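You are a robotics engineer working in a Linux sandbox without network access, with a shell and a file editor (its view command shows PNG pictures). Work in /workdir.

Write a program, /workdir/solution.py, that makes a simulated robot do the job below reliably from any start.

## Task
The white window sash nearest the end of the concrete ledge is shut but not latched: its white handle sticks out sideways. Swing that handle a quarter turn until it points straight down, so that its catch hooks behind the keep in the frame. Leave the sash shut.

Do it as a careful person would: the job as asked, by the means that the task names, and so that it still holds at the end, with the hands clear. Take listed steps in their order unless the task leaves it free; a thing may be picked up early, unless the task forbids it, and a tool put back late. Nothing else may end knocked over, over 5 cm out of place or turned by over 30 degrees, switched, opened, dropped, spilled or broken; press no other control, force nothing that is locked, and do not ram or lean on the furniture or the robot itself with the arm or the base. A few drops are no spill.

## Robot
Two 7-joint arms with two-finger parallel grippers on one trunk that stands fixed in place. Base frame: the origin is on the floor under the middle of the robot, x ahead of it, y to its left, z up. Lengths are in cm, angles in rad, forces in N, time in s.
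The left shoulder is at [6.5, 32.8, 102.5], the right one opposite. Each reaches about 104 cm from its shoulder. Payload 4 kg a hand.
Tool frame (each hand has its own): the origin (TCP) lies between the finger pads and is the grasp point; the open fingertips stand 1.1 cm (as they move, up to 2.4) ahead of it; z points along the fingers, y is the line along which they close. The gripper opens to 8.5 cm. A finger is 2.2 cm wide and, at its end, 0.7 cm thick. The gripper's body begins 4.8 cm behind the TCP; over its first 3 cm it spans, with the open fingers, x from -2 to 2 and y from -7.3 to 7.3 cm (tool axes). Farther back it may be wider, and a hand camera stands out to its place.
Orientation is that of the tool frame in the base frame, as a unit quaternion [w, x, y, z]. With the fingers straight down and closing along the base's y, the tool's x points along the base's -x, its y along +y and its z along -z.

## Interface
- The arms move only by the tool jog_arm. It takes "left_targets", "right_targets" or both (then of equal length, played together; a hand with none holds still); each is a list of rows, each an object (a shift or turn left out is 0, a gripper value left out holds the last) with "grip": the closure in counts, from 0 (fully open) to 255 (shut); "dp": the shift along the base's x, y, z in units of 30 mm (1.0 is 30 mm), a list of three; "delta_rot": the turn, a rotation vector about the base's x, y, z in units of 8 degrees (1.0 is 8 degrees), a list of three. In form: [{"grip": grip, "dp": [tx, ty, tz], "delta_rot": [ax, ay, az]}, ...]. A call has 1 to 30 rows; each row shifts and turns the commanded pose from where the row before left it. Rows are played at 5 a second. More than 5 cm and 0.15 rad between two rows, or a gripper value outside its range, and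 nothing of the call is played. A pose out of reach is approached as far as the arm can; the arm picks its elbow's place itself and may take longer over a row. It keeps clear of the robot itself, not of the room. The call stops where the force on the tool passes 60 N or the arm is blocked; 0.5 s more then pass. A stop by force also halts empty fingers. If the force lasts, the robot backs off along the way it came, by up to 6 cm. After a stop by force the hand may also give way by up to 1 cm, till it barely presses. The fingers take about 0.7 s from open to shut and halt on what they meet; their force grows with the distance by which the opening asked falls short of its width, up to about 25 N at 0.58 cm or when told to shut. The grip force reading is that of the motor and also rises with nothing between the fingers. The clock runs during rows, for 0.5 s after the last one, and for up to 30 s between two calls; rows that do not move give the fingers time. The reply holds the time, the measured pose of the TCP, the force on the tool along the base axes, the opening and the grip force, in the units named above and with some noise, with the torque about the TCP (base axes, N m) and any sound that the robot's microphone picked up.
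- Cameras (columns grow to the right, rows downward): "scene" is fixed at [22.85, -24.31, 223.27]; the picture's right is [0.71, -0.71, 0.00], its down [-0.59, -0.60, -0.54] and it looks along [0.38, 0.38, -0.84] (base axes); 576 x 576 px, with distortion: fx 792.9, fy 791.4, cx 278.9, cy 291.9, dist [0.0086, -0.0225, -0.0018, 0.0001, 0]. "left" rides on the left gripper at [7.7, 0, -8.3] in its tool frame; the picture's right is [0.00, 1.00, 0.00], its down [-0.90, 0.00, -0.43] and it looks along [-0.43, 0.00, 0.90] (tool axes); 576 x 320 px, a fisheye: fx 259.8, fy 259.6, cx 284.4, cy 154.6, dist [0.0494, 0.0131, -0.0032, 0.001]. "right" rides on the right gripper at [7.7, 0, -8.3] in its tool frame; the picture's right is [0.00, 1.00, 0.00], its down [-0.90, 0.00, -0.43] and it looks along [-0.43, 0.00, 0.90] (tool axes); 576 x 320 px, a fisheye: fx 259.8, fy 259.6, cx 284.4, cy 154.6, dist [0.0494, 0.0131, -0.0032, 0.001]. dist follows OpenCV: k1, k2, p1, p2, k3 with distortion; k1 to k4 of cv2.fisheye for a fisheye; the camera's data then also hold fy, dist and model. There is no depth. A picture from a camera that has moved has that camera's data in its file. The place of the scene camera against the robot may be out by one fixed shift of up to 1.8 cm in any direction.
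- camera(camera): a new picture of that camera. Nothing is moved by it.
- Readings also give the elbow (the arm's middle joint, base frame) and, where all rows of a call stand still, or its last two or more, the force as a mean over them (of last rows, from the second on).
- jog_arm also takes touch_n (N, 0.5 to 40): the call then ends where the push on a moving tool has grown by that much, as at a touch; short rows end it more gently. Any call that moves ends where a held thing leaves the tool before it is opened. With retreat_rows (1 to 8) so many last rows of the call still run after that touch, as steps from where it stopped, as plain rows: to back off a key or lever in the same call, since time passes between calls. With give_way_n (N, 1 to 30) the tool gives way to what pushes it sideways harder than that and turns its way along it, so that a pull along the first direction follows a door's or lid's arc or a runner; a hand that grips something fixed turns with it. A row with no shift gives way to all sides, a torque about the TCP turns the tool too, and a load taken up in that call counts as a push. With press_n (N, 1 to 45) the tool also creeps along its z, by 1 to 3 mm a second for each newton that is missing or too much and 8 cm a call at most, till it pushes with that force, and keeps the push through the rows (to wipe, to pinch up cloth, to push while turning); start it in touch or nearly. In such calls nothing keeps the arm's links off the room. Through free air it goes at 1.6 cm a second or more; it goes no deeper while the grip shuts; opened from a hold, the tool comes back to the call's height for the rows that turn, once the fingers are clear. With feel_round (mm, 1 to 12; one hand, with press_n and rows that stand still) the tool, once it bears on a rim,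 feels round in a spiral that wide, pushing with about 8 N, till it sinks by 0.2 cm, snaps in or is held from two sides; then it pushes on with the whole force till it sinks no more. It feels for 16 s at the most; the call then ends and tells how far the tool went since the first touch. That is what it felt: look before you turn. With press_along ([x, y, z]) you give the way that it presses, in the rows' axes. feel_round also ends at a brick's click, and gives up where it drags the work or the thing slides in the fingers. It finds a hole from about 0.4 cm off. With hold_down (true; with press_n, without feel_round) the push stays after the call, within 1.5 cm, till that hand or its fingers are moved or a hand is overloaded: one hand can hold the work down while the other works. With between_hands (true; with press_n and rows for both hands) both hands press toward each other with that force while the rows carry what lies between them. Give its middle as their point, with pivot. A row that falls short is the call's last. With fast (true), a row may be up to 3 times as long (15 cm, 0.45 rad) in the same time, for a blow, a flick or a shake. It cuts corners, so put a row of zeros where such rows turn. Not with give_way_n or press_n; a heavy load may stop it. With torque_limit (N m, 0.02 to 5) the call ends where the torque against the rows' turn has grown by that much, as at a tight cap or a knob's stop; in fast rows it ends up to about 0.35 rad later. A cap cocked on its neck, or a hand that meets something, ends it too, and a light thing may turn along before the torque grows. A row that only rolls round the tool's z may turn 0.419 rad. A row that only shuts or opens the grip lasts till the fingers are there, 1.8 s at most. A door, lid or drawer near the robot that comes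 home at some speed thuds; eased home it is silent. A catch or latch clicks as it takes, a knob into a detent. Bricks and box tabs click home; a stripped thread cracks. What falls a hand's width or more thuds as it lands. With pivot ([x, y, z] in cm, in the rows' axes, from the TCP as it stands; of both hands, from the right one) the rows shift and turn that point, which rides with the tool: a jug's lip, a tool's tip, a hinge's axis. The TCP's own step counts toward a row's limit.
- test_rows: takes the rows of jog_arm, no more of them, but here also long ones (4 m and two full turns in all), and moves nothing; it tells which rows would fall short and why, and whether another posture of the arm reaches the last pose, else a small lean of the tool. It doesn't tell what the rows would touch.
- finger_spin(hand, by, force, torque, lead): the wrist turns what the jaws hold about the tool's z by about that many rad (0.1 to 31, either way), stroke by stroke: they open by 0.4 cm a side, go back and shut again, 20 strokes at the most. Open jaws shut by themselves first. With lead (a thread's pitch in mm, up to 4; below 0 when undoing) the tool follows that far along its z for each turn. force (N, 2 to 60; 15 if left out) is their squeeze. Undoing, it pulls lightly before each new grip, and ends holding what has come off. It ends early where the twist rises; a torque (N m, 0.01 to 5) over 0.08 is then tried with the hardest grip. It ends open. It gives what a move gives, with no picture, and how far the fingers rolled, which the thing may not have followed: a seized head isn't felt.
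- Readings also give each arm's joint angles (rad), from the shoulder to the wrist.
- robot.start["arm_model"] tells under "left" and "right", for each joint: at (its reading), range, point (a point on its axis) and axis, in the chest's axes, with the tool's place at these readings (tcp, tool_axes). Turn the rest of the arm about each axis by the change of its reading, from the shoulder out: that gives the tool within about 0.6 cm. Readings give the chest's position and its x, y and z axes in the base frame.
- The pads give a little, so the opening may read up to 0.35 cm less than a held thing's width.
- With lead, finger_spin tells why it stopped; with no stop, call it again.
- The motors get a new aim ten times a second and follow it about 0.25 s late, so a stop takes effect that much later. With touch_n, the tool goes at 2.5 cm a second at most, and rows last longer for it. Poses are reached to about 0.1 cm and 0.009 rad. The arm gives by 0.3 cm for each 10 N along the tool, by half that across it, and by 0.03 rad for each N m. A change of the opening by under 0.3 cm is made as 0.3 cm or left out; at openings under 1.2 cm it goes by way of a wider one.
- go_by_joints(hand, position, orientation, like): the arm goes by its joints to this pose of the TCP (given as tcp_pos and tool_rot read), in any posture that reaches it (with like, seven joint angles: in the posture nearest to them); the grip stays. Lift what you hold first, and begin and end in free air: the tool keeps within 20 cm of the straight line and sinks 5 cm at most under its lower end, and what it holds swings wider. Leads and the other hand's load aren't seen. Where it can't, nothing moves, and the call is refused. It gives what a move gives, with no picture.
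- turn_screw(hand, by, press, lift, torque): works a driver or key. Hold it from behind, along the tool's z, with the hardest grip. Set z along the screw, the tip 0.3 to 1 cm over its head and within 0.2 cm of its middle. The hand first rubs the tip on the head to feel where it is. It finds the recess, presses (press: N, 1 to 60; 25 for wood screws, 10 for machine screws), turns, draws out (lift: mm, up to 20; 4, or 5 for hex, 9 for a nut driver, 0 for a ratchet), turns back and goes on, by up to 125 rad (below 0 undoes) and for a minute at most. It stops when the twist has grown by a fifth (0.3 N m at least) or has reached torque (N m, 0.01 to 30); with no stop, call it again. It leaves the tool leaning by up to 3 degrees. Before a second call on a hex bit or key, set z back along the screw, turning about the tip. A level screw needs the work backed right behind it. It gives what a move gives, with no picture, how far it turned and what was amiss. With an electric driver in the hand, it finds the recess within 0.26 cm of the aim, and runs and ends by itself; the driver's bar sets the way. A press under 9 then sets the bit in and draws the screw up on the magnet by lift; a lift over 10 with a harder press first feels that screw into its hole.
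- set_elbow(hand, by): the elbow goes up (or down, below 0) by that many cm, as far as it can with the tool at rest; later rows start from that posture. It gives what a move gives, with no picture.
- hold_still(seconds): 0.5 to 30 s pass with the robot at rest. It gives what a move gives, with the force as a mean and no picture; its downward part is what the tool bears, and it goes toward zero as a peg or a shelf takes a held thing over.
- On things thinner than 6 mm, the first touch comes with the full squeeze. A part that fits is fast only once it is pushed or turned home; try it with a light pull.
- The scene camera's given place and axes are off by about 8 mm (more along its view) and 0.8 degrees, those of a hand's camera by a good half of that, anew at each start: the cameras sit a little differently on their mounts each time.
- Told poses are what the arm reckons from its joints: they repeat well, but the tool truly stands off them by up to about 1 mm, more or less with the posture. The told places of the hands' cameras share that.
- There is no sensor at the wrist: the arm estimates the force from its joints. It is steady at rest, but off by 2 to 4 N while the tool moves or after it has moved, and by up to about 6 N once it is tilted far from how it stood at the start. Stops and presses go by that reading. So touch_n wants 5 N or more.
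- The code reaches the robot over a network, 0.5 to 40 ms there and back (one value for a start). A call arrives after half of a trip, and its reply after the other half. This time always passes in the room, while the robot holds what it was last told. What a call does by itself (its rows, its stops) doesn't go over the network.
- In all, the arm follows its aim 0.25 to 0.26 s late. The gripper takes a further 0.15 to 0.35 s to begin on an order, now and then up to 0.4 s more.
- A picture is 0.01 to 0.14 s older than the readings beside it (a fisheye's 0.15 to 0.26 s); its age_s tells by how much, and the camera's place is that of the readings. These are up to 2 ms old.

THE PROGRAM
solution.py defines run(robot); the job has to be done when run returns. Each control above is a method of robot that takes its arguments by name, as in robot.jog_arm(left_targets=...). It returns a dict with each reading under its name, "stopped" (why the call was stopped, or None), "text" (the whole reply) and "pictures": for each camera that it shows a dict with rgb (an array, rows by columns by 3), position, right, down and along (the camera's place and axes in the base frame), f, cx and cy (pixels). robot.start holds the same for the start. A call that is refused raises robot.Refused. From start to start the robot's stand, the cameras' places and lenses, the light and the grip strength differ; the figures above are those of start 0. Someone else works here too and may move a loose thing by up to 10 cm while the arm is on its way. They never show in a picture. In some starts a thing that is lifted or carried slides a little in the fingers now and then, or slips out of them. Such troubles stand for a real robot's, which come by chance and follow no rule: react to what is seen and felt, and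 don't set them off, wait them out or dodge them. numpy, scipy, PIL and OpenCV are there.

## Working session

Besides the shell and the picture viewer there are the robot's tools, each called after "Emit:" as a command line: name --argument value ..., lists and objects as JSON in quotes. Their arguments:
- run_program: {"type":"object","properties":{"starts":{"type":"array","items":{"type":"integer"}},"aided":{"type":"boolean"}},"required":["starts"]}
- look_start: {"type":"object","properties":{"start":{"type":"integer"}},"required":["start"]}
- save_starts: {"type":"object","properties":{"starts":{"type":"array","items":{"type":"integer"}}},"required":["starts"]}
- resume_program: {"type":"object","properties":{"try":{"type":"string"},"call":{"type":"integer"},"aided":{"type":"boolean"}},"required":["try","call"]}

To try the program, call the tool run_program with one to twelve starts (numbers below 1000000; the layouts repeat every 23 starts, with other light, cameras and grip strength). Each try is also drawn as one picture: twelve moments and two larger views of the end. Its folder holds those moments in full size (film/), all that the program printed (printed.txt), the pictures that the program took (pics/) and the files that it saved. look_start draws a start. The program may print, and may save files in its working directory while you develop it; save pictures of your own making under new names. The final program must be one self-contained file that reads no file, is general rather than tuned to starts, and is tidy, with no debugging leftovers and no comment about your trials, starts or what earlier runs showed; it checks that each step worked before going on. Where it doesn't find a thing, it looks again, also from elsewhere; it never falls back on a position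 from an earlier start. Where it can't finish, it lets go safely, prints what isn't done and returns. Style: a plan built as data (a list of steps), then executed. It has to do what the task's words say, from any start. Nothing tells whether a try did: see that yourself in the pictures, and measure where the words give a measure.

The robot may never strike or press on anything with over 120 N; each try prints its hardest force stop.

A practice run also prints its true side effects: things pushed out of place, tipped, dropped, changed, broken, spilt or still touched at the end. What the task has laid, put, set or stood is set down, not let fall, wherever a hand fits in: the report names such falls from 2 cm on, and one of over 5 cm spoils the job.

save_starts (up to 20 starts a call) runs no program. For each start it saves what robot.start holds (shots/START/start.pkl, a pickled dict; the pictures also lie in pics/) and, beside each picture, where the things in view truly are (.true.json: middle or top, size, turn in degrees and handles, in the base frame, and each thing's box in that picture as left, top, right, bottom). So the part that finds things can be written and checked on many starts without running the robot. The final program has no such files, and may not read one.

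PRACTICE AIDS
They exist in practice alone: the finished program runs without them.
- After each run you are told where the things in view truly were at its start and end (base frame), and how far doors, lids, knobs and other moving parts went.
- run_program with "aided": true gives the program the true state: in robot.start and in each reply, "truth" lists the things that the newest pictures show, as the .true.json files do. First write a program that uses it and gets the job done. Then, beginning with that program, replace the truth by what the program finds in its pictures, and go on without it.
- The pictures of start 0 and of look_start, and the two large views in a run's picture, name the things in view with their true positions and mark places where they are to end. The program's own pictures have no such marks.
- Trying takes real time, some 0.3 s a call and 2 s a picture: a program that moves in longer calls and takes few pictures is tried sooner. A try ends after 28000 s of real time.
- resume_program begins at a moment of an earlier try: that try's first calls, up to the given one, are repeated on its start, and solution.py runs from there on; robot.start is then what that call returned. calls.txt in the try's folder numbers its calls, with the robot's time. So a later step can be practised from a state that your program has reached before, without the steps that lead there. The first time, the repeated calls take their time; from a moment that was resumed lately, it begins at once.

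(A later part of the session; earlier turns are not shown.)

View /workdir/pics/m0.png

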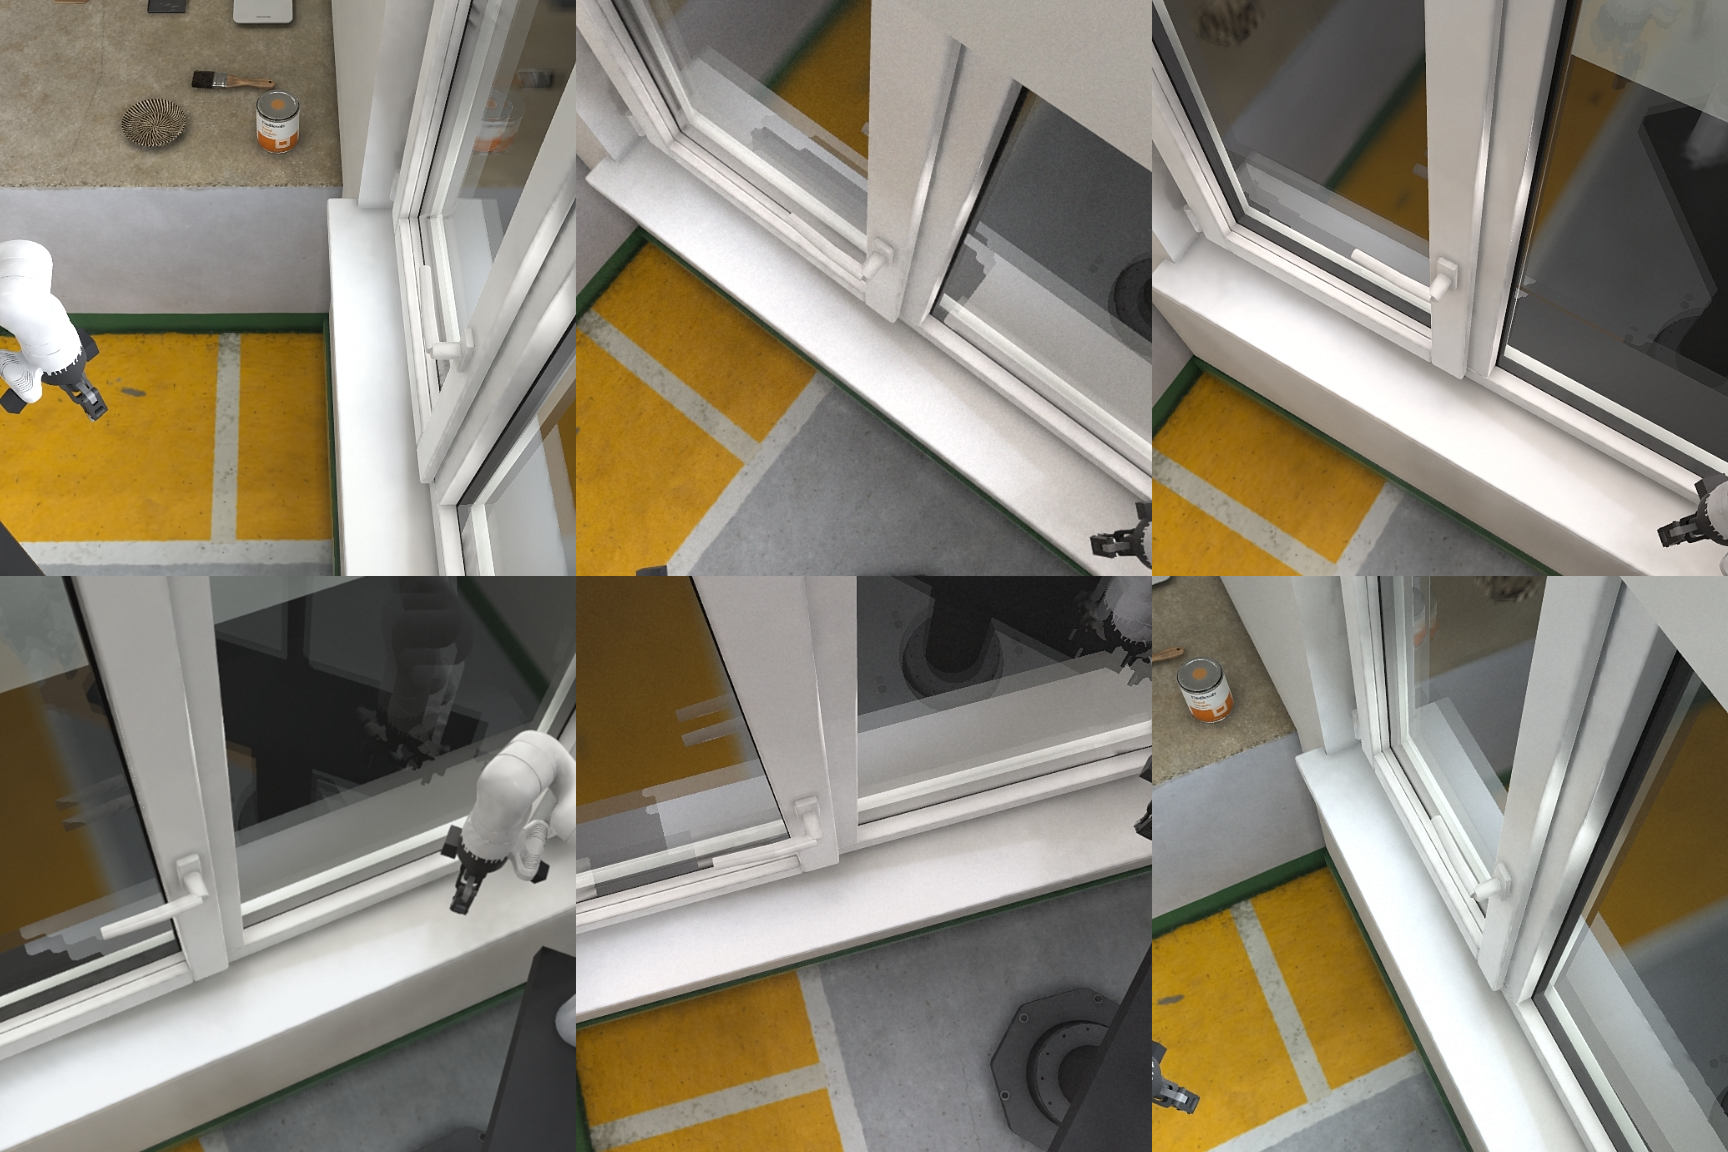

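View /workdir/pics/m1.png

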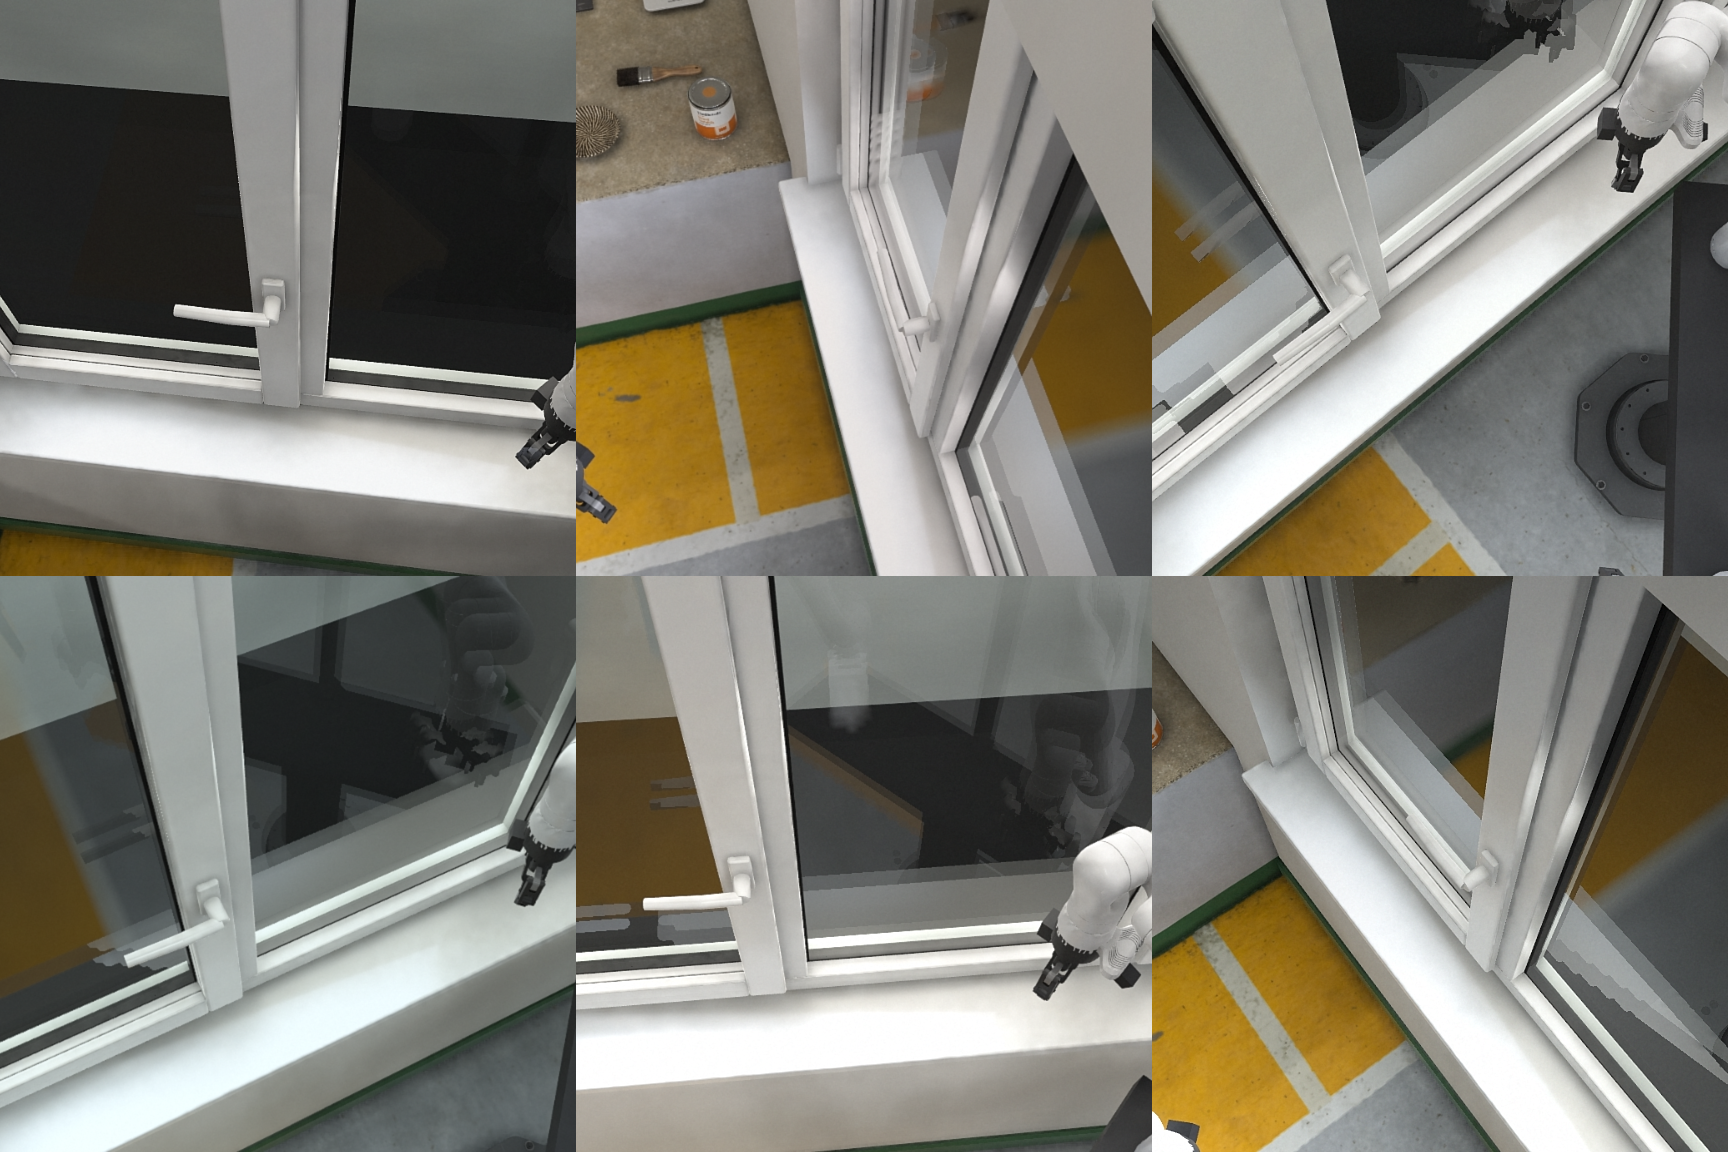

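```bash
mkdir -p /workdir/dev; cd /workdir; cat > dev/kin.py <<'EOF'
import pickle,numpy as np
from scipy.spatial.transform import Rotation as Rot
from scipy.optimize import least_squares
d=pickle.load(open('/workdir/shots/0/start.pkl','rb'))
def fk(m,q,chest=np.array([0,0,102.48])):
    R=np.eye(3);t=np.zeros(3);pts=[]
    for i in range(7):
        p=np.array(m['point'][i]);a=np.array(m['axis'][i]);a=a/np.linalg.norm(a)
        pts.append(R@p+t+chest)
        Ri=Rot.from_rotvec(a*(q[i]-m['at'][i])).as_matrix()
        t=t+R@(p-Ri@p);R=R@Ri
    return R@np.array(m['tcp'])+t+chest,R@np.array(m['tool_axes']).T,pts
def ik(m,p,R,q0):
    lo,hi=np.array(m['range']).T
    def f(q):
        a,B,_=fk(m,q)
        return np.r_[(a-p),30*Rot.from_matrix(B@R.T).as_rotvec(),0.05*(q-q0)]
    r=least_squares(f,np.clip(q0,lo+1e-3,hi-1e-3),bounds=(lo,hi))
    return r.x,np.linalg.norm(r.fun[:6])
def path(m,q,p,R,n=15):
    p0,R0,_=fk(m,q); w=Rot.from_matrix(R@R0.T).as_rotvec(); worst=0
    for k in range(1,n+1):
        q,e=ik(m,p0+(p-p0)*k/n,Rot.from_rotvec(w*k/n).as_matrix()@R0,q); worst=max(worst,e)
    return q,worst
if __name__=='__main__':
    np.set_printoptions(precision=2,suppress=True)
    m=d['arm_model']['left']
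    n=np.array([1,-1,0])/2**.5;u=np.array([1,1,0])/2**.5;up=np.array([0,0,1.])
    piv=np.array([74.2,-5.5,138.8])
    fr=lambda x,z:np.c_[x,np.cross(z,x),z]
    for name,seq in dict(down=[(-up,[45,28,135]),(u,piv+8*u-20*n),(u,piv+8*u-4.3*n),((u-up)/2**.5,piv+8*(u-up)/2**.5-4.3*n),(-up,piv-8*up-4.3*n),(-up,piv-8*up-25*n)],
       upw=[(-u,[45,28,135]),(up,[45,28,135]),(-u,piv+8*u-20*n),(-u,piv+8*u-4.3*n),((-u+up)/2**.5,piv+8*(u-up)/2**.5-4.3*n),(up,piv-8*up-4.3*n),(up,piv-8*up-25*n)]).items():
        q=np.array(m['at']);print(name)
        for x,p in seq:
            q,e=path(m,q,np.array(p,float),fr(x,n))
            P=fk(m,q)[2]
            print(q,round(e,2),'elbow',P[3],'wrist',P[5])
EOF
python3 dev/kin.py
```

```text
down
[ 1.8  -1.3   0.47  2.02  1.24  0.82  2.68] 0.0 elbow [ 15.76  72.24 114.14] wrist [ 23.12  49.89 135.01]
[ 2.04 -0.6   1.48  1.6   2.3  -0.23  3.01] 2.38 elbow [ 17.48  53.3  137.53] wrist [ 43.83  36.18 138.82]
[ 2.69 -0.64  2.    1.2   2.39 -0.23  2.89] 0.0 elbow [ 28.71  42.32 136.68] wrist [ 54.93  25.08 138.81]
[ 2.62 -0.79  1.72  1.41  2.09  0.04  2.62] 0.0 elbow [ 32.22  46.77 132.4 ] wrist [ 53.28  23.43 133.16]
[ 2.69 -1.08  1.31  1.56  2.18  0.5   2.08] 0.0 elbow [ 39.5   48.25 122.9 ] wrist [ 49.27  19.43 130.82]
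[ 2.13 -1.06  0.97  2.04  2.01  0.54  2.02] 0.0 elbow [ 26.18  63.43 123.41] wrist [ 34.64  34.06 130.82]
upw
[ 1.38 -1.03  0.78  2.03  0.29  0.35  1.94] 0.0 elbow [ -0.12  68.31 124.54] wrist [ 23.13  49.9  135.  ]
[ 1.22 -0.9   0.87  2.03 -0.45  0.37  1.07] 0.0 elbow [ -4.42  63.88 129.11] wrist [ 23.13  49.9  134.99]
[ 2.09 -0.75  1.32  1.6   0.33  0.16  1.97] 0.0 elbow [ 20.87  57.05 133.66] wrist [ 43.84  36.2  138.8 ]
[ 2.64 -0.77  1.71  1.2   0.37  0.18  1.96] 0.0 elbow [ 31.91  45.73 133.12] wrist [ 54.94  25.09 138.8 ]
[ 2.62 -0.77  1.76  1.41 -0.   -0.02  1.54] 0.0 elbow [ 31.67  46.28 133.09] wrist [ 53.29  23.44 133.14]
[ 2.65 -0.78  1.7   1.56 -0.4  -0.21  1.17] 0.0 elbow [ 32.16  45.73 132.9 ] wrist [ 49.29  19.44 130.79]
[ 1.92 -0.77  1.17  2.04 -0.41 -0.19  1.11] 0.0 elbow [ 16.86  59.92 132.96] wrist [ 34.65  34.08 130.79]
```

```bash
cd /workdir; cat > solution.py <<'EOF'
import pickle
import numpy as np
from scipy.spatial.transform import Rotation as Rot
UP=np.array([0,0,1.])
def pose(r,h='left'):
    q=r[h+'_tool_rot']
    return np.array(r[h+'_tcp_pos']),Rot.from_quat([q[1],q[2],q[3],q[0]]).as_matrix()
def fr(x,z): return np.c_[x,np.cross(z,x),z]
def run(robot):
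    st={'r':robot.start}
    shots=[]
    def show(r,tag):
        print(tag,'t',r['time'],r['stopped'],r['left_tcp_pos'],r['left_tool_rot'],'F',r['left_contact_force'],'T',r['left_wrist_torque'],'w',r['left_gripper_width'],r['left_grasp_force'],r['left_joint angles'],r['left_elbow'],list(r['pictures']) if r.get('pictures') else None)
    def go(p,R,tag='',step=4.0,**kw):
        p0,R0=pose(st['r'])
        w=Rot.from_matrix(R@R0.T).as_rotvec();d=np.array(p)-p0
        n=int(max(1,np.ceil(np.linalg.norm(d)/step),np.ceil(np.linalg.norm(w)/0.13)))
        rows=[{'dp':list(d/n/3),'delta_rot':list(np.degrees(w)/n/8)}]*n
        r=robot.jog_arm(left_targets=rows,**kw);st['r']=r;show(r,tag)
        return r
    def snap(tag):
        r=robot.camera(camera='left')
        shots.append((tag,r['pictures']['left'],pose(st['r'])))
    t=robot.start['truth'][0]
    print(robot.start['truth'])
    piv=np.array(t['pivot']);n=np.array(t['axis']);n/=np.linalg.norm(n);u=np.cross(UP,n)
    r=go([42,30,135],fr(-u,n),'a');print(r['text'])
    go([42,30,135],fr(UP,n),'b');snap('far')
    for k,(a,b,c) in enumerate([(8,35,0),(-4,30,0),(6,20,0),(-4,15,0),(14,15,0),(6,15,-8),(6,15,6)]):
        go(piv+a*u-b*n+c*UP,fr(UP,n),f'v{k}');snap(f'v{k}')
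    go(piv+8*u-15*n,fr(-u,n),'pre');snap('pre')
    go(piv+8*u-9*n,fr(-u,n),'pre2');snap('pre2')
    go(piv+8*u-4.3*n,fr(-u,n),'in',touch_n=8);snap('in')
    r=robot.jog_arm(left_targets=[{'grip':255}]);st['r']=r;show(r,'grip');snap('grip')
    for k in range(1,10):
        Rk=Rot.from_rotvec(-n*np.radians(10*k)).as_matrix()
        r=go(piv+Rk@(8*u-4.3*n),Rk@fr(-u,n),f'turn{k}',step=0.6)
        print([l for l in r['text'].split('\n') if 'sound' in l or 'click' in l], r.get('truth'))
    snap('turned')
    r=robot.jog_arm(left_targets=[{'grip':0}]);st['r']=r;show(r,'open');snap('open')
    go(piv-8*UP-15*n,fr(UP,n),'out');snap('out')
    go(piv-15*n,fr(UP,n),'out2');snap('out2')
    go(piv-15*n+8*u,fr(UP,n),'out3');snap('out3')
    pickle.dump((t,shots),open('shots.pkl','wb'))
EOF
```

```text
(no output)
```

Emit:
run_program --starts '[0]' --aided true

```text
start 0: the program ran to its end; ended at 44 s after 43 calls; force stops 0; side effects: none; picture: runs/003_start0/film.png
truly, at the start (base frame, cm): left window handle middle [71.1, -3.6, 138.8], turned to 90.0 degrees (shut 0.0, open 90.0)
truly, at the end (base frame, cm): left window handle middle [68.3, -6.4, 134.7], turned to 3.5 degrees (shut 0.0, open 90.0); left window sash middle [91.4, 6.0, 148.5], turned to 0.0 degrees (shut 0.0, open 80.0)
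truly, parts that move: left window handle turns from 0 (shut) to 90 (open) degrees: 90 at the start, 3.5 to 90 on the way, 3.5 at the end; right window handle turns from 0 (shut) to 90 (open) degrees: 0 at the start, 0 to 0 on the way, 0 at the end; left window sash turns from 0 (shut) to 80 (open) degrees: 0 at the start, 0 to 0 on the way, 0 at the end
4.4, 134.4] None
[] [{'name': 'left window handle', 'centre': [69.2, -5.5, 134.9], 'handles': [[69.7, -3.9, 131.4]], 'moves': 'turns', 'axis': [0.71, -0.71, 0.0], 'pivot': [70.6, -9.0, 138.8], 'now': 21.7, 'shut_open': [0.0, 90.0]}, {'name': 'left window sash', 'centre': [91.4, 6.0, 148.5], 'handles': [[73.3, -0.4, 138.8]], 'moves': 'turns', 'axis': [0.0, 0.0, -1.0], 'pivot': [107.8, 28.2, 148.5], 'now': -0.0, 'shut_open': [0.0, 80.0]}]
turn8 t 37.3 None [68.7, -4.78, 130.86] [0.215, 0.626, -0.325, 0.676] F [-1.5, 11.0, 12.4] T [0.37, -0.27, 0.54] w 1.77 24.3 [2.677, -0.749, 1.688, 1.616, -0.412, -0.288, 1.316] [31.8, 44.5, 133.71] None
[] [{'name': 'left window handle', 'centre': [68.8, -5.9, 134.7], 'handles': [[68.9, -4.8, 131.0]], 'moves': 'turns', 'axis': [0.71, -0.71, 0.0], 'pivot': [70.6, -9.0, 138.8], 'now': 12.8, 'shut_open': [0.0, 90.0]}, {'name': 'left window sash', 'centre': [91.4, 6.0, 148.5], 'handles': [[73.3, -0.4, 138.8]], 'moves': 'turns', 'axis': [0.0, 0.0, -1.0], 'pivot': [107.8, 28.2, 148.5], 'now': -0.0, 'shut_open': [0.0, 80.0]}]
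turn9 t 38.4 None [67.78, -5.69, 130.65] [0.269, 0.654, -0.269, 0.654] F [-1.3, 15.6, 11.5] T [0.24, -0.28, 0.27] w 1.81 25.2 [2.695, -0.756, 1.662, 1.637, -0.49, -0.34, 1.232] [32.1, 44.1, 133.53] None
[] [{'name': 'left window handle', 'centre': [68.3, -6.4, 134.7], 'handles': [[68.0, -5.7, 130.8]], 'moves': 'turns', 'axis': [0.71, -0.71, 0.0], 'pivot': [70.6, -9.0, 138.8], 'now': 3.6, 'shut_open': [0.0, 90.0]}, {'name': 'left window sash', 'centre': [91.4, 6.0, 148.5], 'handles': [[73.3, -0.4, 138.8]], 'moves': 'turns', 'axis': [0.0, 0.0, -1.0], 'pivot': [107.8, 28.2, 148.5], 'now': -0.0, 'shut_open': [0.0, 80.0]}]
open t 40.8 None [67.79, -5.7, 130.58] [0.265, 0.651, -0.274, 0.656] F [-1.2, -0.6, -3.0] T [-0.31, 0.04, 0.47] w 8.51 0.0 [2.691, -0.754, 1.663, 1.639, -0.48, -0.337, 1.234] [32.09, 44.18, 133.59] None
out t 41.9 None [59.47, 0.43, 130.06] [0.288, 0.66, -0.265, 0.641] F [0.6, -1.3, -2.7] T [-0.22, -0.11, 0.25] w 8.51 0.1 [2.353, -0.705, 1.391, 1.925, -0.485, -0.372, 1.119] [25.61, 51.31, 134.9] None
out2 t 43.0 None [60.03, 1.67, 138.8] [0.27, 0.655, -0.271, 0.652] F [0.3, -0.1, -3.7] T [-0.44, -0.08, 0.25] w 8.51 0.1 [2.201, -0.483, 1.389, 1.716, -0.602, -0.082, 1.075] [18.01, 47.71, 140.01] None
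out3 t 43.9 None [65.64, 7.19, 138.77] [0.273, 0.651, -0.272, 0.654] F [-1.4, -1.0, -2.7] T [-0.21, 0.0, 0.53] w 8.51 0.0 [2.225, -0.607, 1.48, 1.602, -0.518, 0.049, 1.124] [21.2, 50.99, 137.4] None
```

```bash
cd /workdir; ls runs/003_start0 runs/003_start0/*/; grep -v "^\[" runs/003_start0/printed.txt; grep -o "^\[[^{]*\]\|'now': [0-9.]*, 'shut_open': \[0.0, 90" runs/003_start0/printed.txt; cat runs/003_start0/calls.txt | cut -c1-200 | head -20
```

```text
runs/003_start0:
calls.txt
film
film.png
pics
printed.txt
shots.pkl
solution.py

runs/003_start0/film/:
00_0s.png
01_6s.png
02_6s.png
03_12s.png
04_21s.png
05_21s.png
06_28s.png
07_28s.png
08_34s.png
09_41s.png
10_41s.png
11_44s.png

runs/003_start0/pics/:
000_left.json
000_left.png
000_right.json
000_right.png
000_scene.json
000_scene.png
004_left.json
004_left.png
006_left.json
006_left.png
008_left.json
008_left.png
010_left.json
010_left.png
013_left.json
013_left.png
015_left.json
015_left.png
017_left.json
017_left.png
019_left.json
019_left.png
022_left.json
022_left.png
024_left.json
024_left.png
026_left.json
026_left.png
029_left.json
029_left.png
040_left.json
040_left.png
043_left.json
043_left.png
045_left.json
045_left.png
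047_left.json
047_left.png
049_left.json
049_left.png
a t 3.3 None [42.01, 29.95, 134.99] [0.269, -0.272, 0.653, -0.653] F [-1.9, 0.2, -2.4] T [-0.31, 0.03, 0.43] w 8.51 0.1 [1.311, -1.091, 0.71, 2.037, 0.291, 0.436, 1.923] [-2.91, 69.11, 122.3] None
time: 3.3
left_tcp_pos: [42.01, 29.95, 134.99]
left_tool_rot: [0.269, -0.272, 0.653, -0.653]
left_contact_force: [-1.9, 0.2, -2.4]
left_wrist_torque: [-0.31, 0.03, 0.43]
left_gripper_width: 8.51
left_grasp_force: 0.1
left_joint angles: [1.311, -1.091, 0.71, 2.037, 0.291, 0.436, 1.923]
left_elbow: [-2.91, 69.11, 122.3]
right_tcp_pos: [37.35, -33.57, 112.9]
right_tool_rot: [0.0, 0.0, 1.0, -0.001]
right_contact_force: [-0.8, 0.2, 0.2]
right_wrist_torque: [-0.07, -0.22, 0.09]
right_gripper_width: 8.51
right_grasp_force: 0.0
right_joint angles: [1.517, 0.243, 1.894, 1.623, -0.229, 1.597, -2.759]
right_elbow: [7.98, -22.42, 143.21]
left joints allow a turn about the tool's z of: [1.92, -6.283]
chest position: [0.0, 0.01, 102.48]
chest axes: [[1.0, 0.0, 0.0], [0.0, 1.0, 0.0], [0.0, 0.0, 1.0]]
b t 6.4 None [42.01, 30.0, 134.93] [0.269, 0.654, -0.269, 0.654] F [-0.8, 0.9, -2.2] T [-0.18, 0.15, 0.11] w 8.51 0.1 [1.112, -0.939, 0.827, 2.044, -0.445, 0.457, 1.056] [-8.3, 63.53, 127.71] None
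v0 t 7.8 None [51.56, 21.35, 138.87] [0.267, 0.654, -0.271, 0.654] F [-0.4, -0.2, -3.4] T [-0.43, -0.09, 0.29] w 8.51 0.1 [1.449, -0.716, 0.948, 1.89, -0.489, 0.257, 1.047] [3.5, 60.1, 134.59] None
v1 t 9.1 None [46.53, 9.46, 138.72] [0.272, 0.654, -0.271, 0.652] F [-1.1, -0.9, -1.8] T [-0.25, 0.07, 0.42] w 8.51 0.1 [1.398, -0.541, 0.682, 2.014, -0.583, -0.007, 0.911] [2.99, 54.2, 138.69] None
v2 t 10.6 None [60.67, 9.37, 138.77] [0.275, 0.651, -0.271, 0.654] F [-0.5, -1.0, 0.1] T [-0.1, 0.36, 0.46] w 8.51 0.1 [2.007, -0.602, 1.281, 1.74, -0.429, 0.023, 0.998] [16.8, 53.69, 137.49] None
v3 t 12.4 None [57.21, -1.22, 138.84] [0.27, 0.653, -0.271, 0.654] F [0.5, -0.3, -1.1] T [-0.04, 0.14, 0.17] w 8.51 0.1 [2.196, -0.414, 1.347, 1.761, -0.555, -0.148, 0.958] [16.41, 45.59, 141.31] None
v4 t 13.9 None [69.88, 11.5, 138.8] [0.271, 0.653, -0.272, 0.653] F [0.0, -0.9, -3.0] T [-0.34, 0.03, 0.42] w 8.51 0.0 [2.25, -0.677, 1.552, 1.475, -0.384, 0.178, 1.061] [23.11, 52.4, 135.7] None
v5 t 15.1 None [64.26, 5.97, 130.75] [0.269, 0.654, -0.269, 0.654] F [-1.6, -0.6, -3.2] T [-0.35, -0.08, 0.32] w 8.51 0.1 [2.276, -0.768, 1.429, 1.838, -0.377, -0.23, 1.133] [25.52, 54.19, 133.2] None
v6 t 17.1 None [64.16, 5.77, 144.78] [0.271, 0.653, -0.271, 0.653] F [-0.1, 1.8, -2.7] T [-0.27, 0.0, 0.06] w 8.51 0.1 [2.206, -0.428, 1.55, 1.457, -0.576, 0.209, 0.998] [17.01, 45.91, 141.0] None
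pre t 21.0 None [65.59, 7.16, 138.9] [-0.27, 0.269, -0.653, 0.655] F [-0.9, -1.4, -3.2] T [-0.3, -0.11, 0.45] w 8.51 0.2 [2.231, -0.628, 1.45, 1.599, 0.29, 0.047, 1.904] [21.71, 51.4, 136.9] None
pre2 t 22.7 None [69.96, 3.06, 138.73] [0.271, -0.273, 0.654, -0.651] F [-1.0, -0.4, -1.4] T [-0.28, -0.01, 0.32] w 8.51 0.1 [2.475, -0.625, 1.656, 1.45, 0.304, 0.054, 1.89] [25.7, 46.89, 137.01] None
in t 25.9 None [73.2, -0.26, 138.84] [-0.272, 0.271, -0.652, 0.654] F [-0.1, -0.9, -1.6] T [-0.16, 0.23, 0.33] w 8.51 0.1 [2.658, -0.658, 1.791, 1.319, 0.326, 0.066, 1.885] [28.91, 43.58, 136.21] None
grip t 28.1 None [73.19, -0.25, 138.89] [-0.272, 0.271, -0.651, 0.655] F [0.8, -0.9, 2.1] T [0.11, 0.38, 0.42] w 1.63 25.0 [2.658, -0.656, 1.791, 1.319, 0.326, 0.065, 1.883] [28.9, 43.51, 136.19] None
turn1 t 29.2 None [73.13, -0.3, 138.09] [-0.223, 0.318, -0.628, 0.674] F [0.4, 0.8, 7.3] T [0.06, -0.47, 0.61] w 1.77 24.5 [2.655, -0.661, 1.796, 1.346, 0.26, 0.037, 1.803] [29.0, 43.7, 136.09] None
turn2 t 30.6 None [72.9, -0.59, 136.28] [-0.154, 0.379, -0.592, 0.694] F [0.6, 3.3, 11.5] T [0.16, -0.2, 0.33] w 1.73 24.8 [2.649, -0.674, 1.801, 1.401, 0.171, -0.021, 1.7] [29.29, 44.01, 135.79] None
turn3 t 31.6 None [72.43, -0.99, 134.85] [-0.092, 0.43, -0.56, 0.702] F [0.2, 3.6, 12.0] T [-0.06, -0.15, 0.51] w 1.67 25.2 [2.648, -0.677, 1.805, 1.438, 0.089, -0.051, 1.611] [29.39, 44.11, 135.7] None
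turn4 t 32.8 None [71.89, -1.52, 133.7] [-0.031, 0.476, -0.523, 0.706] F [0.0, 5.4, 10.5] T [0.07, -0.43, 0.42] w 1.67 25.0 [2.649, -0.684, 1.799, 1.478, 0.01, -0.089, 1.527] [29.61, 44.21, 135.52] None
turn5 t 34.0 None [71.19, -2.27, 132.67] [0.033, 0.521, -0.479, 0.706] F [-3.3, 5.5, 9.8] T [-0.01, -0.52, 0.74] w 1.67 24.5 [2.655, -0.689, 1.792, 1.517, -0.073, -0.131, 1.438] [29.79, 44.1, 135.4] None
turn6 t 35.1 None [70.41, -3.06, 131.85] [0.089, 0.559, -0.431, 0.702] F [-4.7, 6.9, 12.7] T [0.01, -0.37, 0.59] w 1.67 24.9 [2.66, -0.714, 1.752, 1.557, -0.262, -0.19, 1.487] [30.59, 44.4, 134.7] None
turn7 t 36.2 None [69.55, -3.91, 131.24] [0.155, 0.596, -0.381, 0.69] F [-3.1, 9.9, 12.6] T [0.15, -0.39, 0.31] w 1.73 25.5 [2.667, -0.724, 1.728, 1.585, -0.344, -0.229, 1.4] [30.98, 44.4, 134.4] None
turn8 t 37.3 None [68.7, -4.78, 130.86] [0.215, 0.626, -0.325, 0.676] F [-1.5, 11.0, 12.4] T [0.37, -0.27, 0.54] w 1.77 24.3 [2.677, -0.749, 1.688, 1.616, -0.412, -0.288, 1.316] [31.8, 44.5, 133.71] None
turn9 t 38.4 None [67.78, -5.69, 130.65] [0.269, 0.654, -0.269, 0.654] F [-1.3, 15.6, 11.5] T [0.24, -0.28, 0.27] w 1.81 25.2 [2.695, -0.756, 1.662, 1.637, -0.49, -0.34, 1.232] [32.1, 44.1, 133.53] None
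open t 40.8 None [67.79, -5.7, 130.58] [0.265, 0.651, -0.274, 0.656] F [-1.2, -0.6, -3.0] T [-0.31, 0.04, 0.47] w 8.51 0.0 [2.691, -0.754, 1.663, 1.639, -0.48, -0.337, 1.234] [32.09, 44.18, 133.59] None
out t 41.9 None [59.47, 0.43, 130.06] [0.288, 0.66, -0.265, 0.641] F [0.6, -1.3, -2.7] T [-0.22, -0.11, 0.25] w 8.51 0.1 [2.353, -0.705, 1.391, 1.925, -0.485, -0.372, 1.119] [25.61, 51.31, 134.9] None
out2 t 43.0 None [60.03, 1.67, 138.8] [0.27, 0.655, -0.271, 0.652] F [0.3, -0.1, -3.7] T [-0.44, -0.08, 0.25] w 8.51 0.1 [2.201, -0.483, 1.389, 1.716, -0.602, -0.082, 1.075] [18.01, 47.71, 140.01] None
out3 t 43.9 None [65.64, 7.19, 138.77] [0.273, 0.651, -0.272, 0.654] F [-1.4, -1.0, -2.7] T [-0.21, 0.0, 0.53] w 8.51 0.0 [2.225, -0.607, 1.48, 1.602, -0.518, 0.049, 1.124] [21.2, 50.99, 137.4] None
'now': 90.0, 'shut_open': [0.0, 90
[]
'now': 84.6, 'shut_open': [0.0, 90
[]
'now': 71.4, 'shut_open': [0.0, 90
[]
'now': 60.7, 'shut_open': [0.0, 90
[]
'now': 50.8, 'shut_open': [0.0, 90
[]
'now': 40.6, 'shut_open': [0.0, 90
[]
'now': 31.3, 'shut_open': [0.0, 90
[]
'now': 21.7, 'shut_open': [0.0, 90
[]
'now': 12.8, 'shut_open': [0.0, 90
[]
'now': 3.6, 'shut_open': [0.0, 90
1 3.3 s jog_arm
2 6.4 s jog_arm
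3 6.4 s camera
4 7.8 s jog_arm
5 7.8 s camera
6 9.1 s jog_arm
7 9.1 s camera
8 10.6 s jog_arm
9 10.6 s camera
10 12.4 s jog_arm
11 12.4 s camera
12 13.9 s jog_arm
13 14.0 s camera
14 15.1 s jog_arm
15 15.1 s camera
16 17.1 s jog_arm
17 17.2 s camera
18 21.0 s jog_arm
19 21.0 s camera
20 22.7 s jog_arm
```

View /workdir/runs/003_start0/film.png

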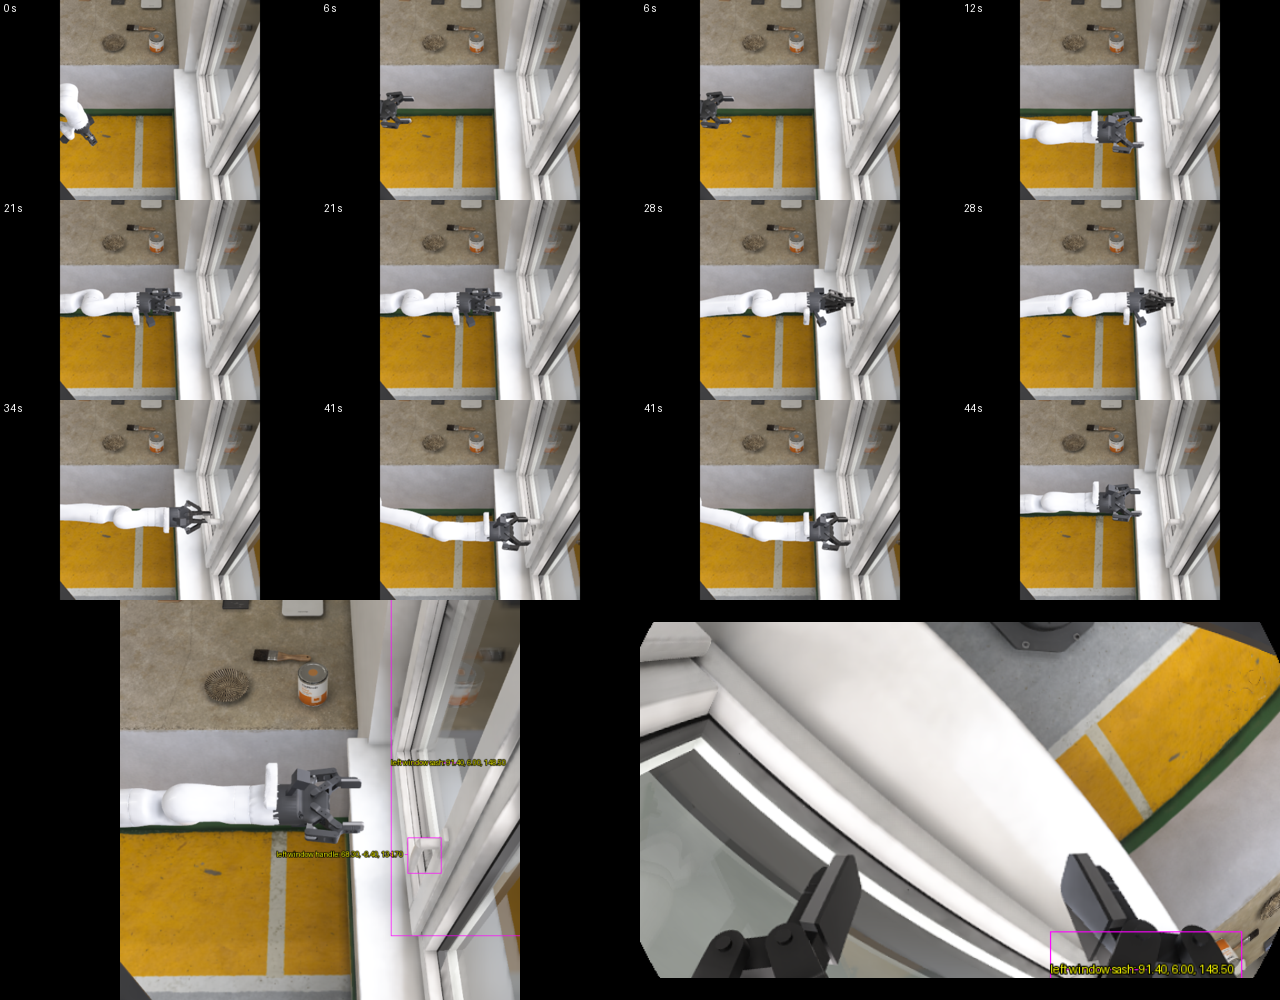

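```bash
cd /workdir; cat > dev/mont.py <<'EOF'
import sys,glob,cv2,numpy as np
def mont(ims,cols=3):
    h=max(i.shape[0] for i in ims);w=max(i.shape[1] for i in ims)
    ims=[cv2.copyMakeBorder(i,0,h-i.shape[0],0,w-i.shape[1],cv2.BORDER_CONSTANT) for i in ims]
    while len(ims)%cols: ims.append(ims[0]*0)
    return np.vstack([np.hstack(ims[i:i+cols]) for i in range(0,len(ims),cols)])
if __name__=='__main__':
    ims=[]
    for f in sys.argv[3:]:
        i=cv2.imread(f);cv2.putText(i,f[-30:],(40,14),0,0.45,(0,0,255),1);ims.append(i)
    cv2.imwrite(sys.argv[1],mont(ims,int(sys.argv[2])))
EOF
python3 dev/mont.py pics/a.png 3 $(ls runs/003_start0/pics/*_left.png | tail -n +2 | head -9); python3 dev/mont.py pics/b.png 3 $(ls runs/003_start0/pics/*_left.png | tail -n +11)
```

```text
(no output)
```

View /workdir/pics/a.png

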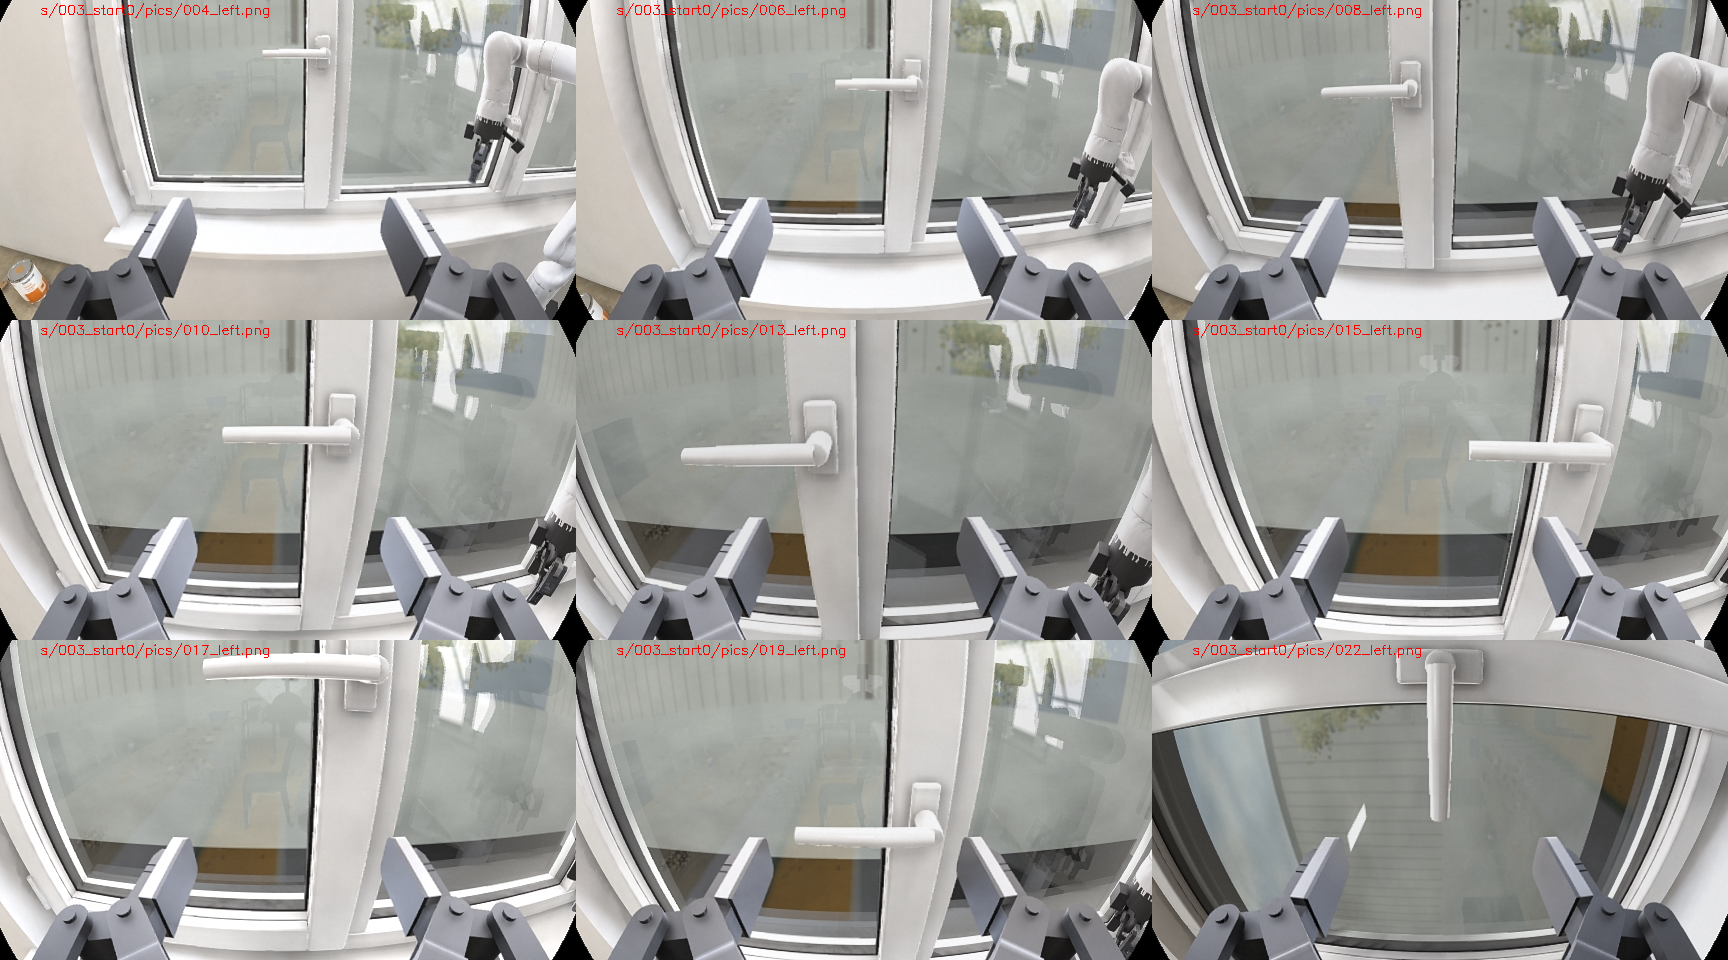

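View /workdir/pics/b.png

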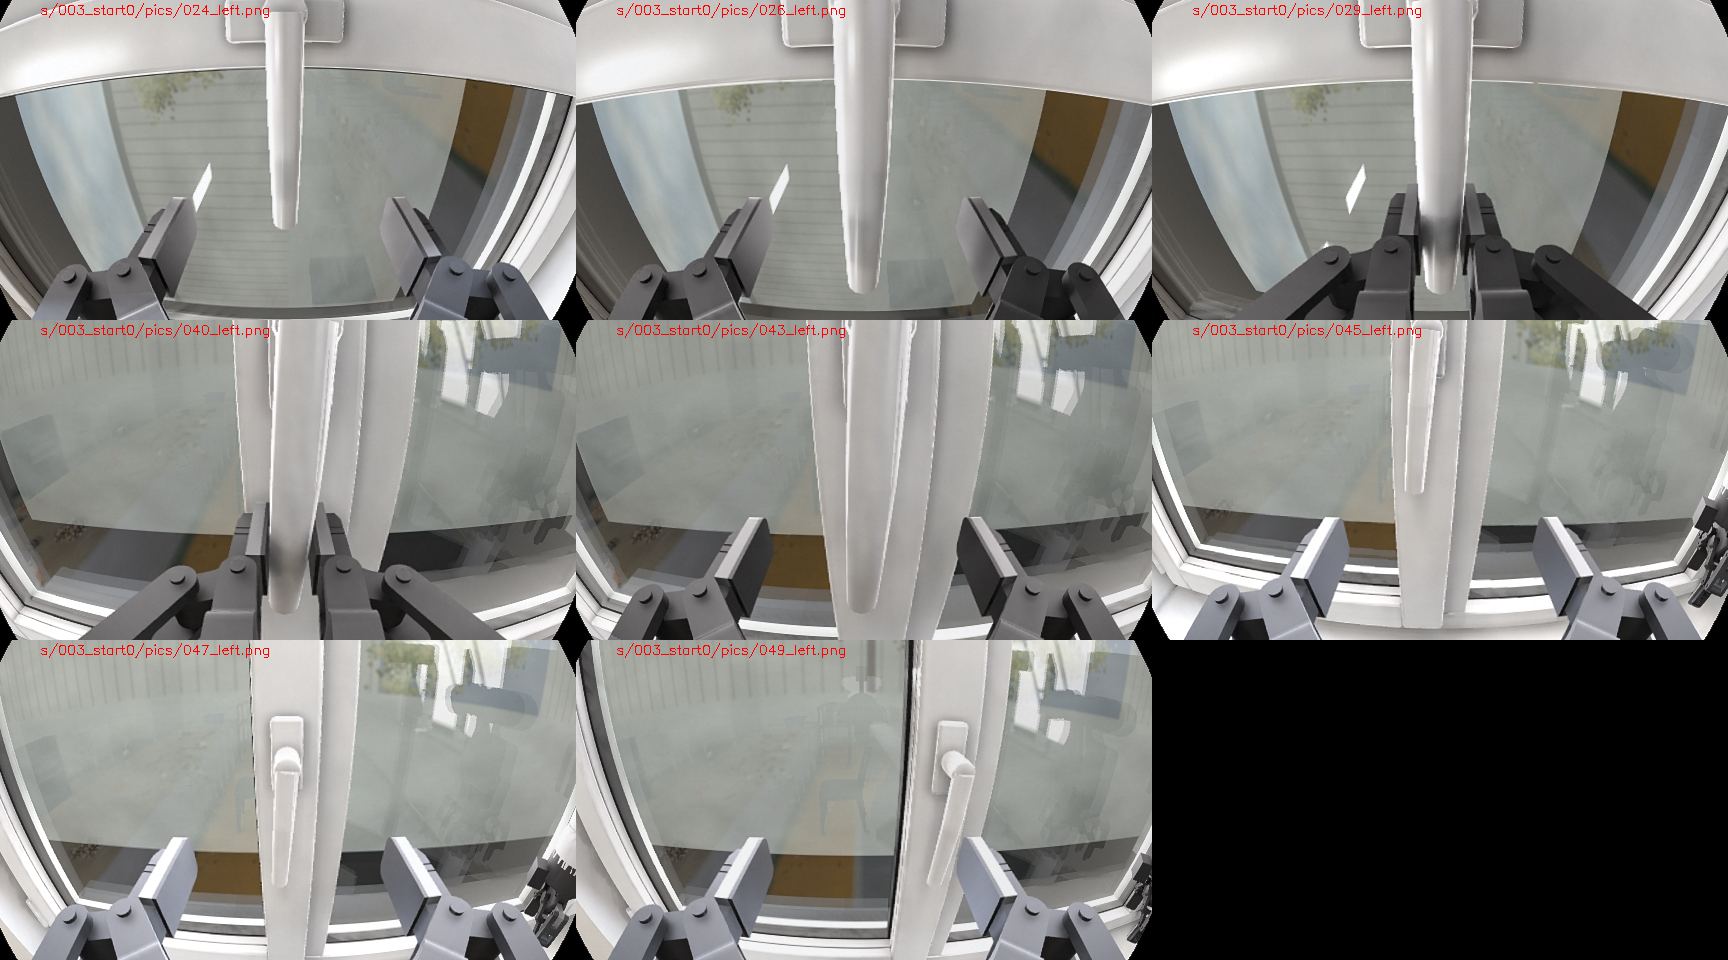

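```bash
cd /workdir; cat > dev/rect.py <<'EOF'
import pickle,sys,cv2,numpy as np
sys.path.insert(0,'/workdir/dev')
from mont import mont
UP=np.array([0,0,1.])
def project(p,X):
    c=(X-p['position'])@np.array([p['right'],p['down'],p['along']]).T
    r=np.hypot(c[...,0],c[...,1])+1e-9;th=np.arctan2(r,c[...,2]);k=p['dist']
    s=th*(1+k[0]*th**2+k[1]*th**4+k[2]*th**6+k[3]*th**8)/r
    return np.stack([p['f']*s*c[...,0]+p['cx'],p['fy']*s*c[...,1]+p['cy']],-1)
def ortho(p,o,ex,ey,xr,yr,res):
    xs=np.arange(*xr,res);ys=np.arange(*yr,res)
    X=o+xs[None,:,None]*ex+ys[:,None,None]*ey
    uv=project(p,X).astype(np.float32)
    return cv2.remap(p['rgb'],uv[...,0],uv[...,1],cv2.INTER_CUBIC)[...,::-1].copy()
if __name__=='__main__':
    t,shots=pickle.load(open(sys.argv[1],'rb'))
    piv=np.array(t['pivot']);n=np.array(t['axis']);n/=np.linalg.norm(n);u=np.cross(UP,n)
    ims=[]
    for tag,p,_ in shots:
        if tag in sys.argv[3:]:
            im=ortho(p,piv-float(sys.argv[2])*n,-u,-UP,(-14,7),(-6,6),0.025)
            for x in range(-14,8):
                cv2.line(im,(int((x+14)*40),0),(int((x+14)*40),10 if x else 30),(0,0,255))
            for y in range(-6,7):
                cv2.line(im,(0,int((y+6)*40)),(10 if y else 30,int((y+6)*40)),(0,0,255))
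            cv2.drawMarker(im,(560,240),(0,0,255));cv2.putText(im,tag,(40,40),0,0.7,(0,0,255))
            ims.append(im)
    cv2.imwrite('/workdir/pics/a.png',mont(ims,2))
EOF
python3 dev/rect.py runs/003_start0/shots.pkl 4.3 v3 v4 v5 v6 pre pre2
```

```text
(no output)
```

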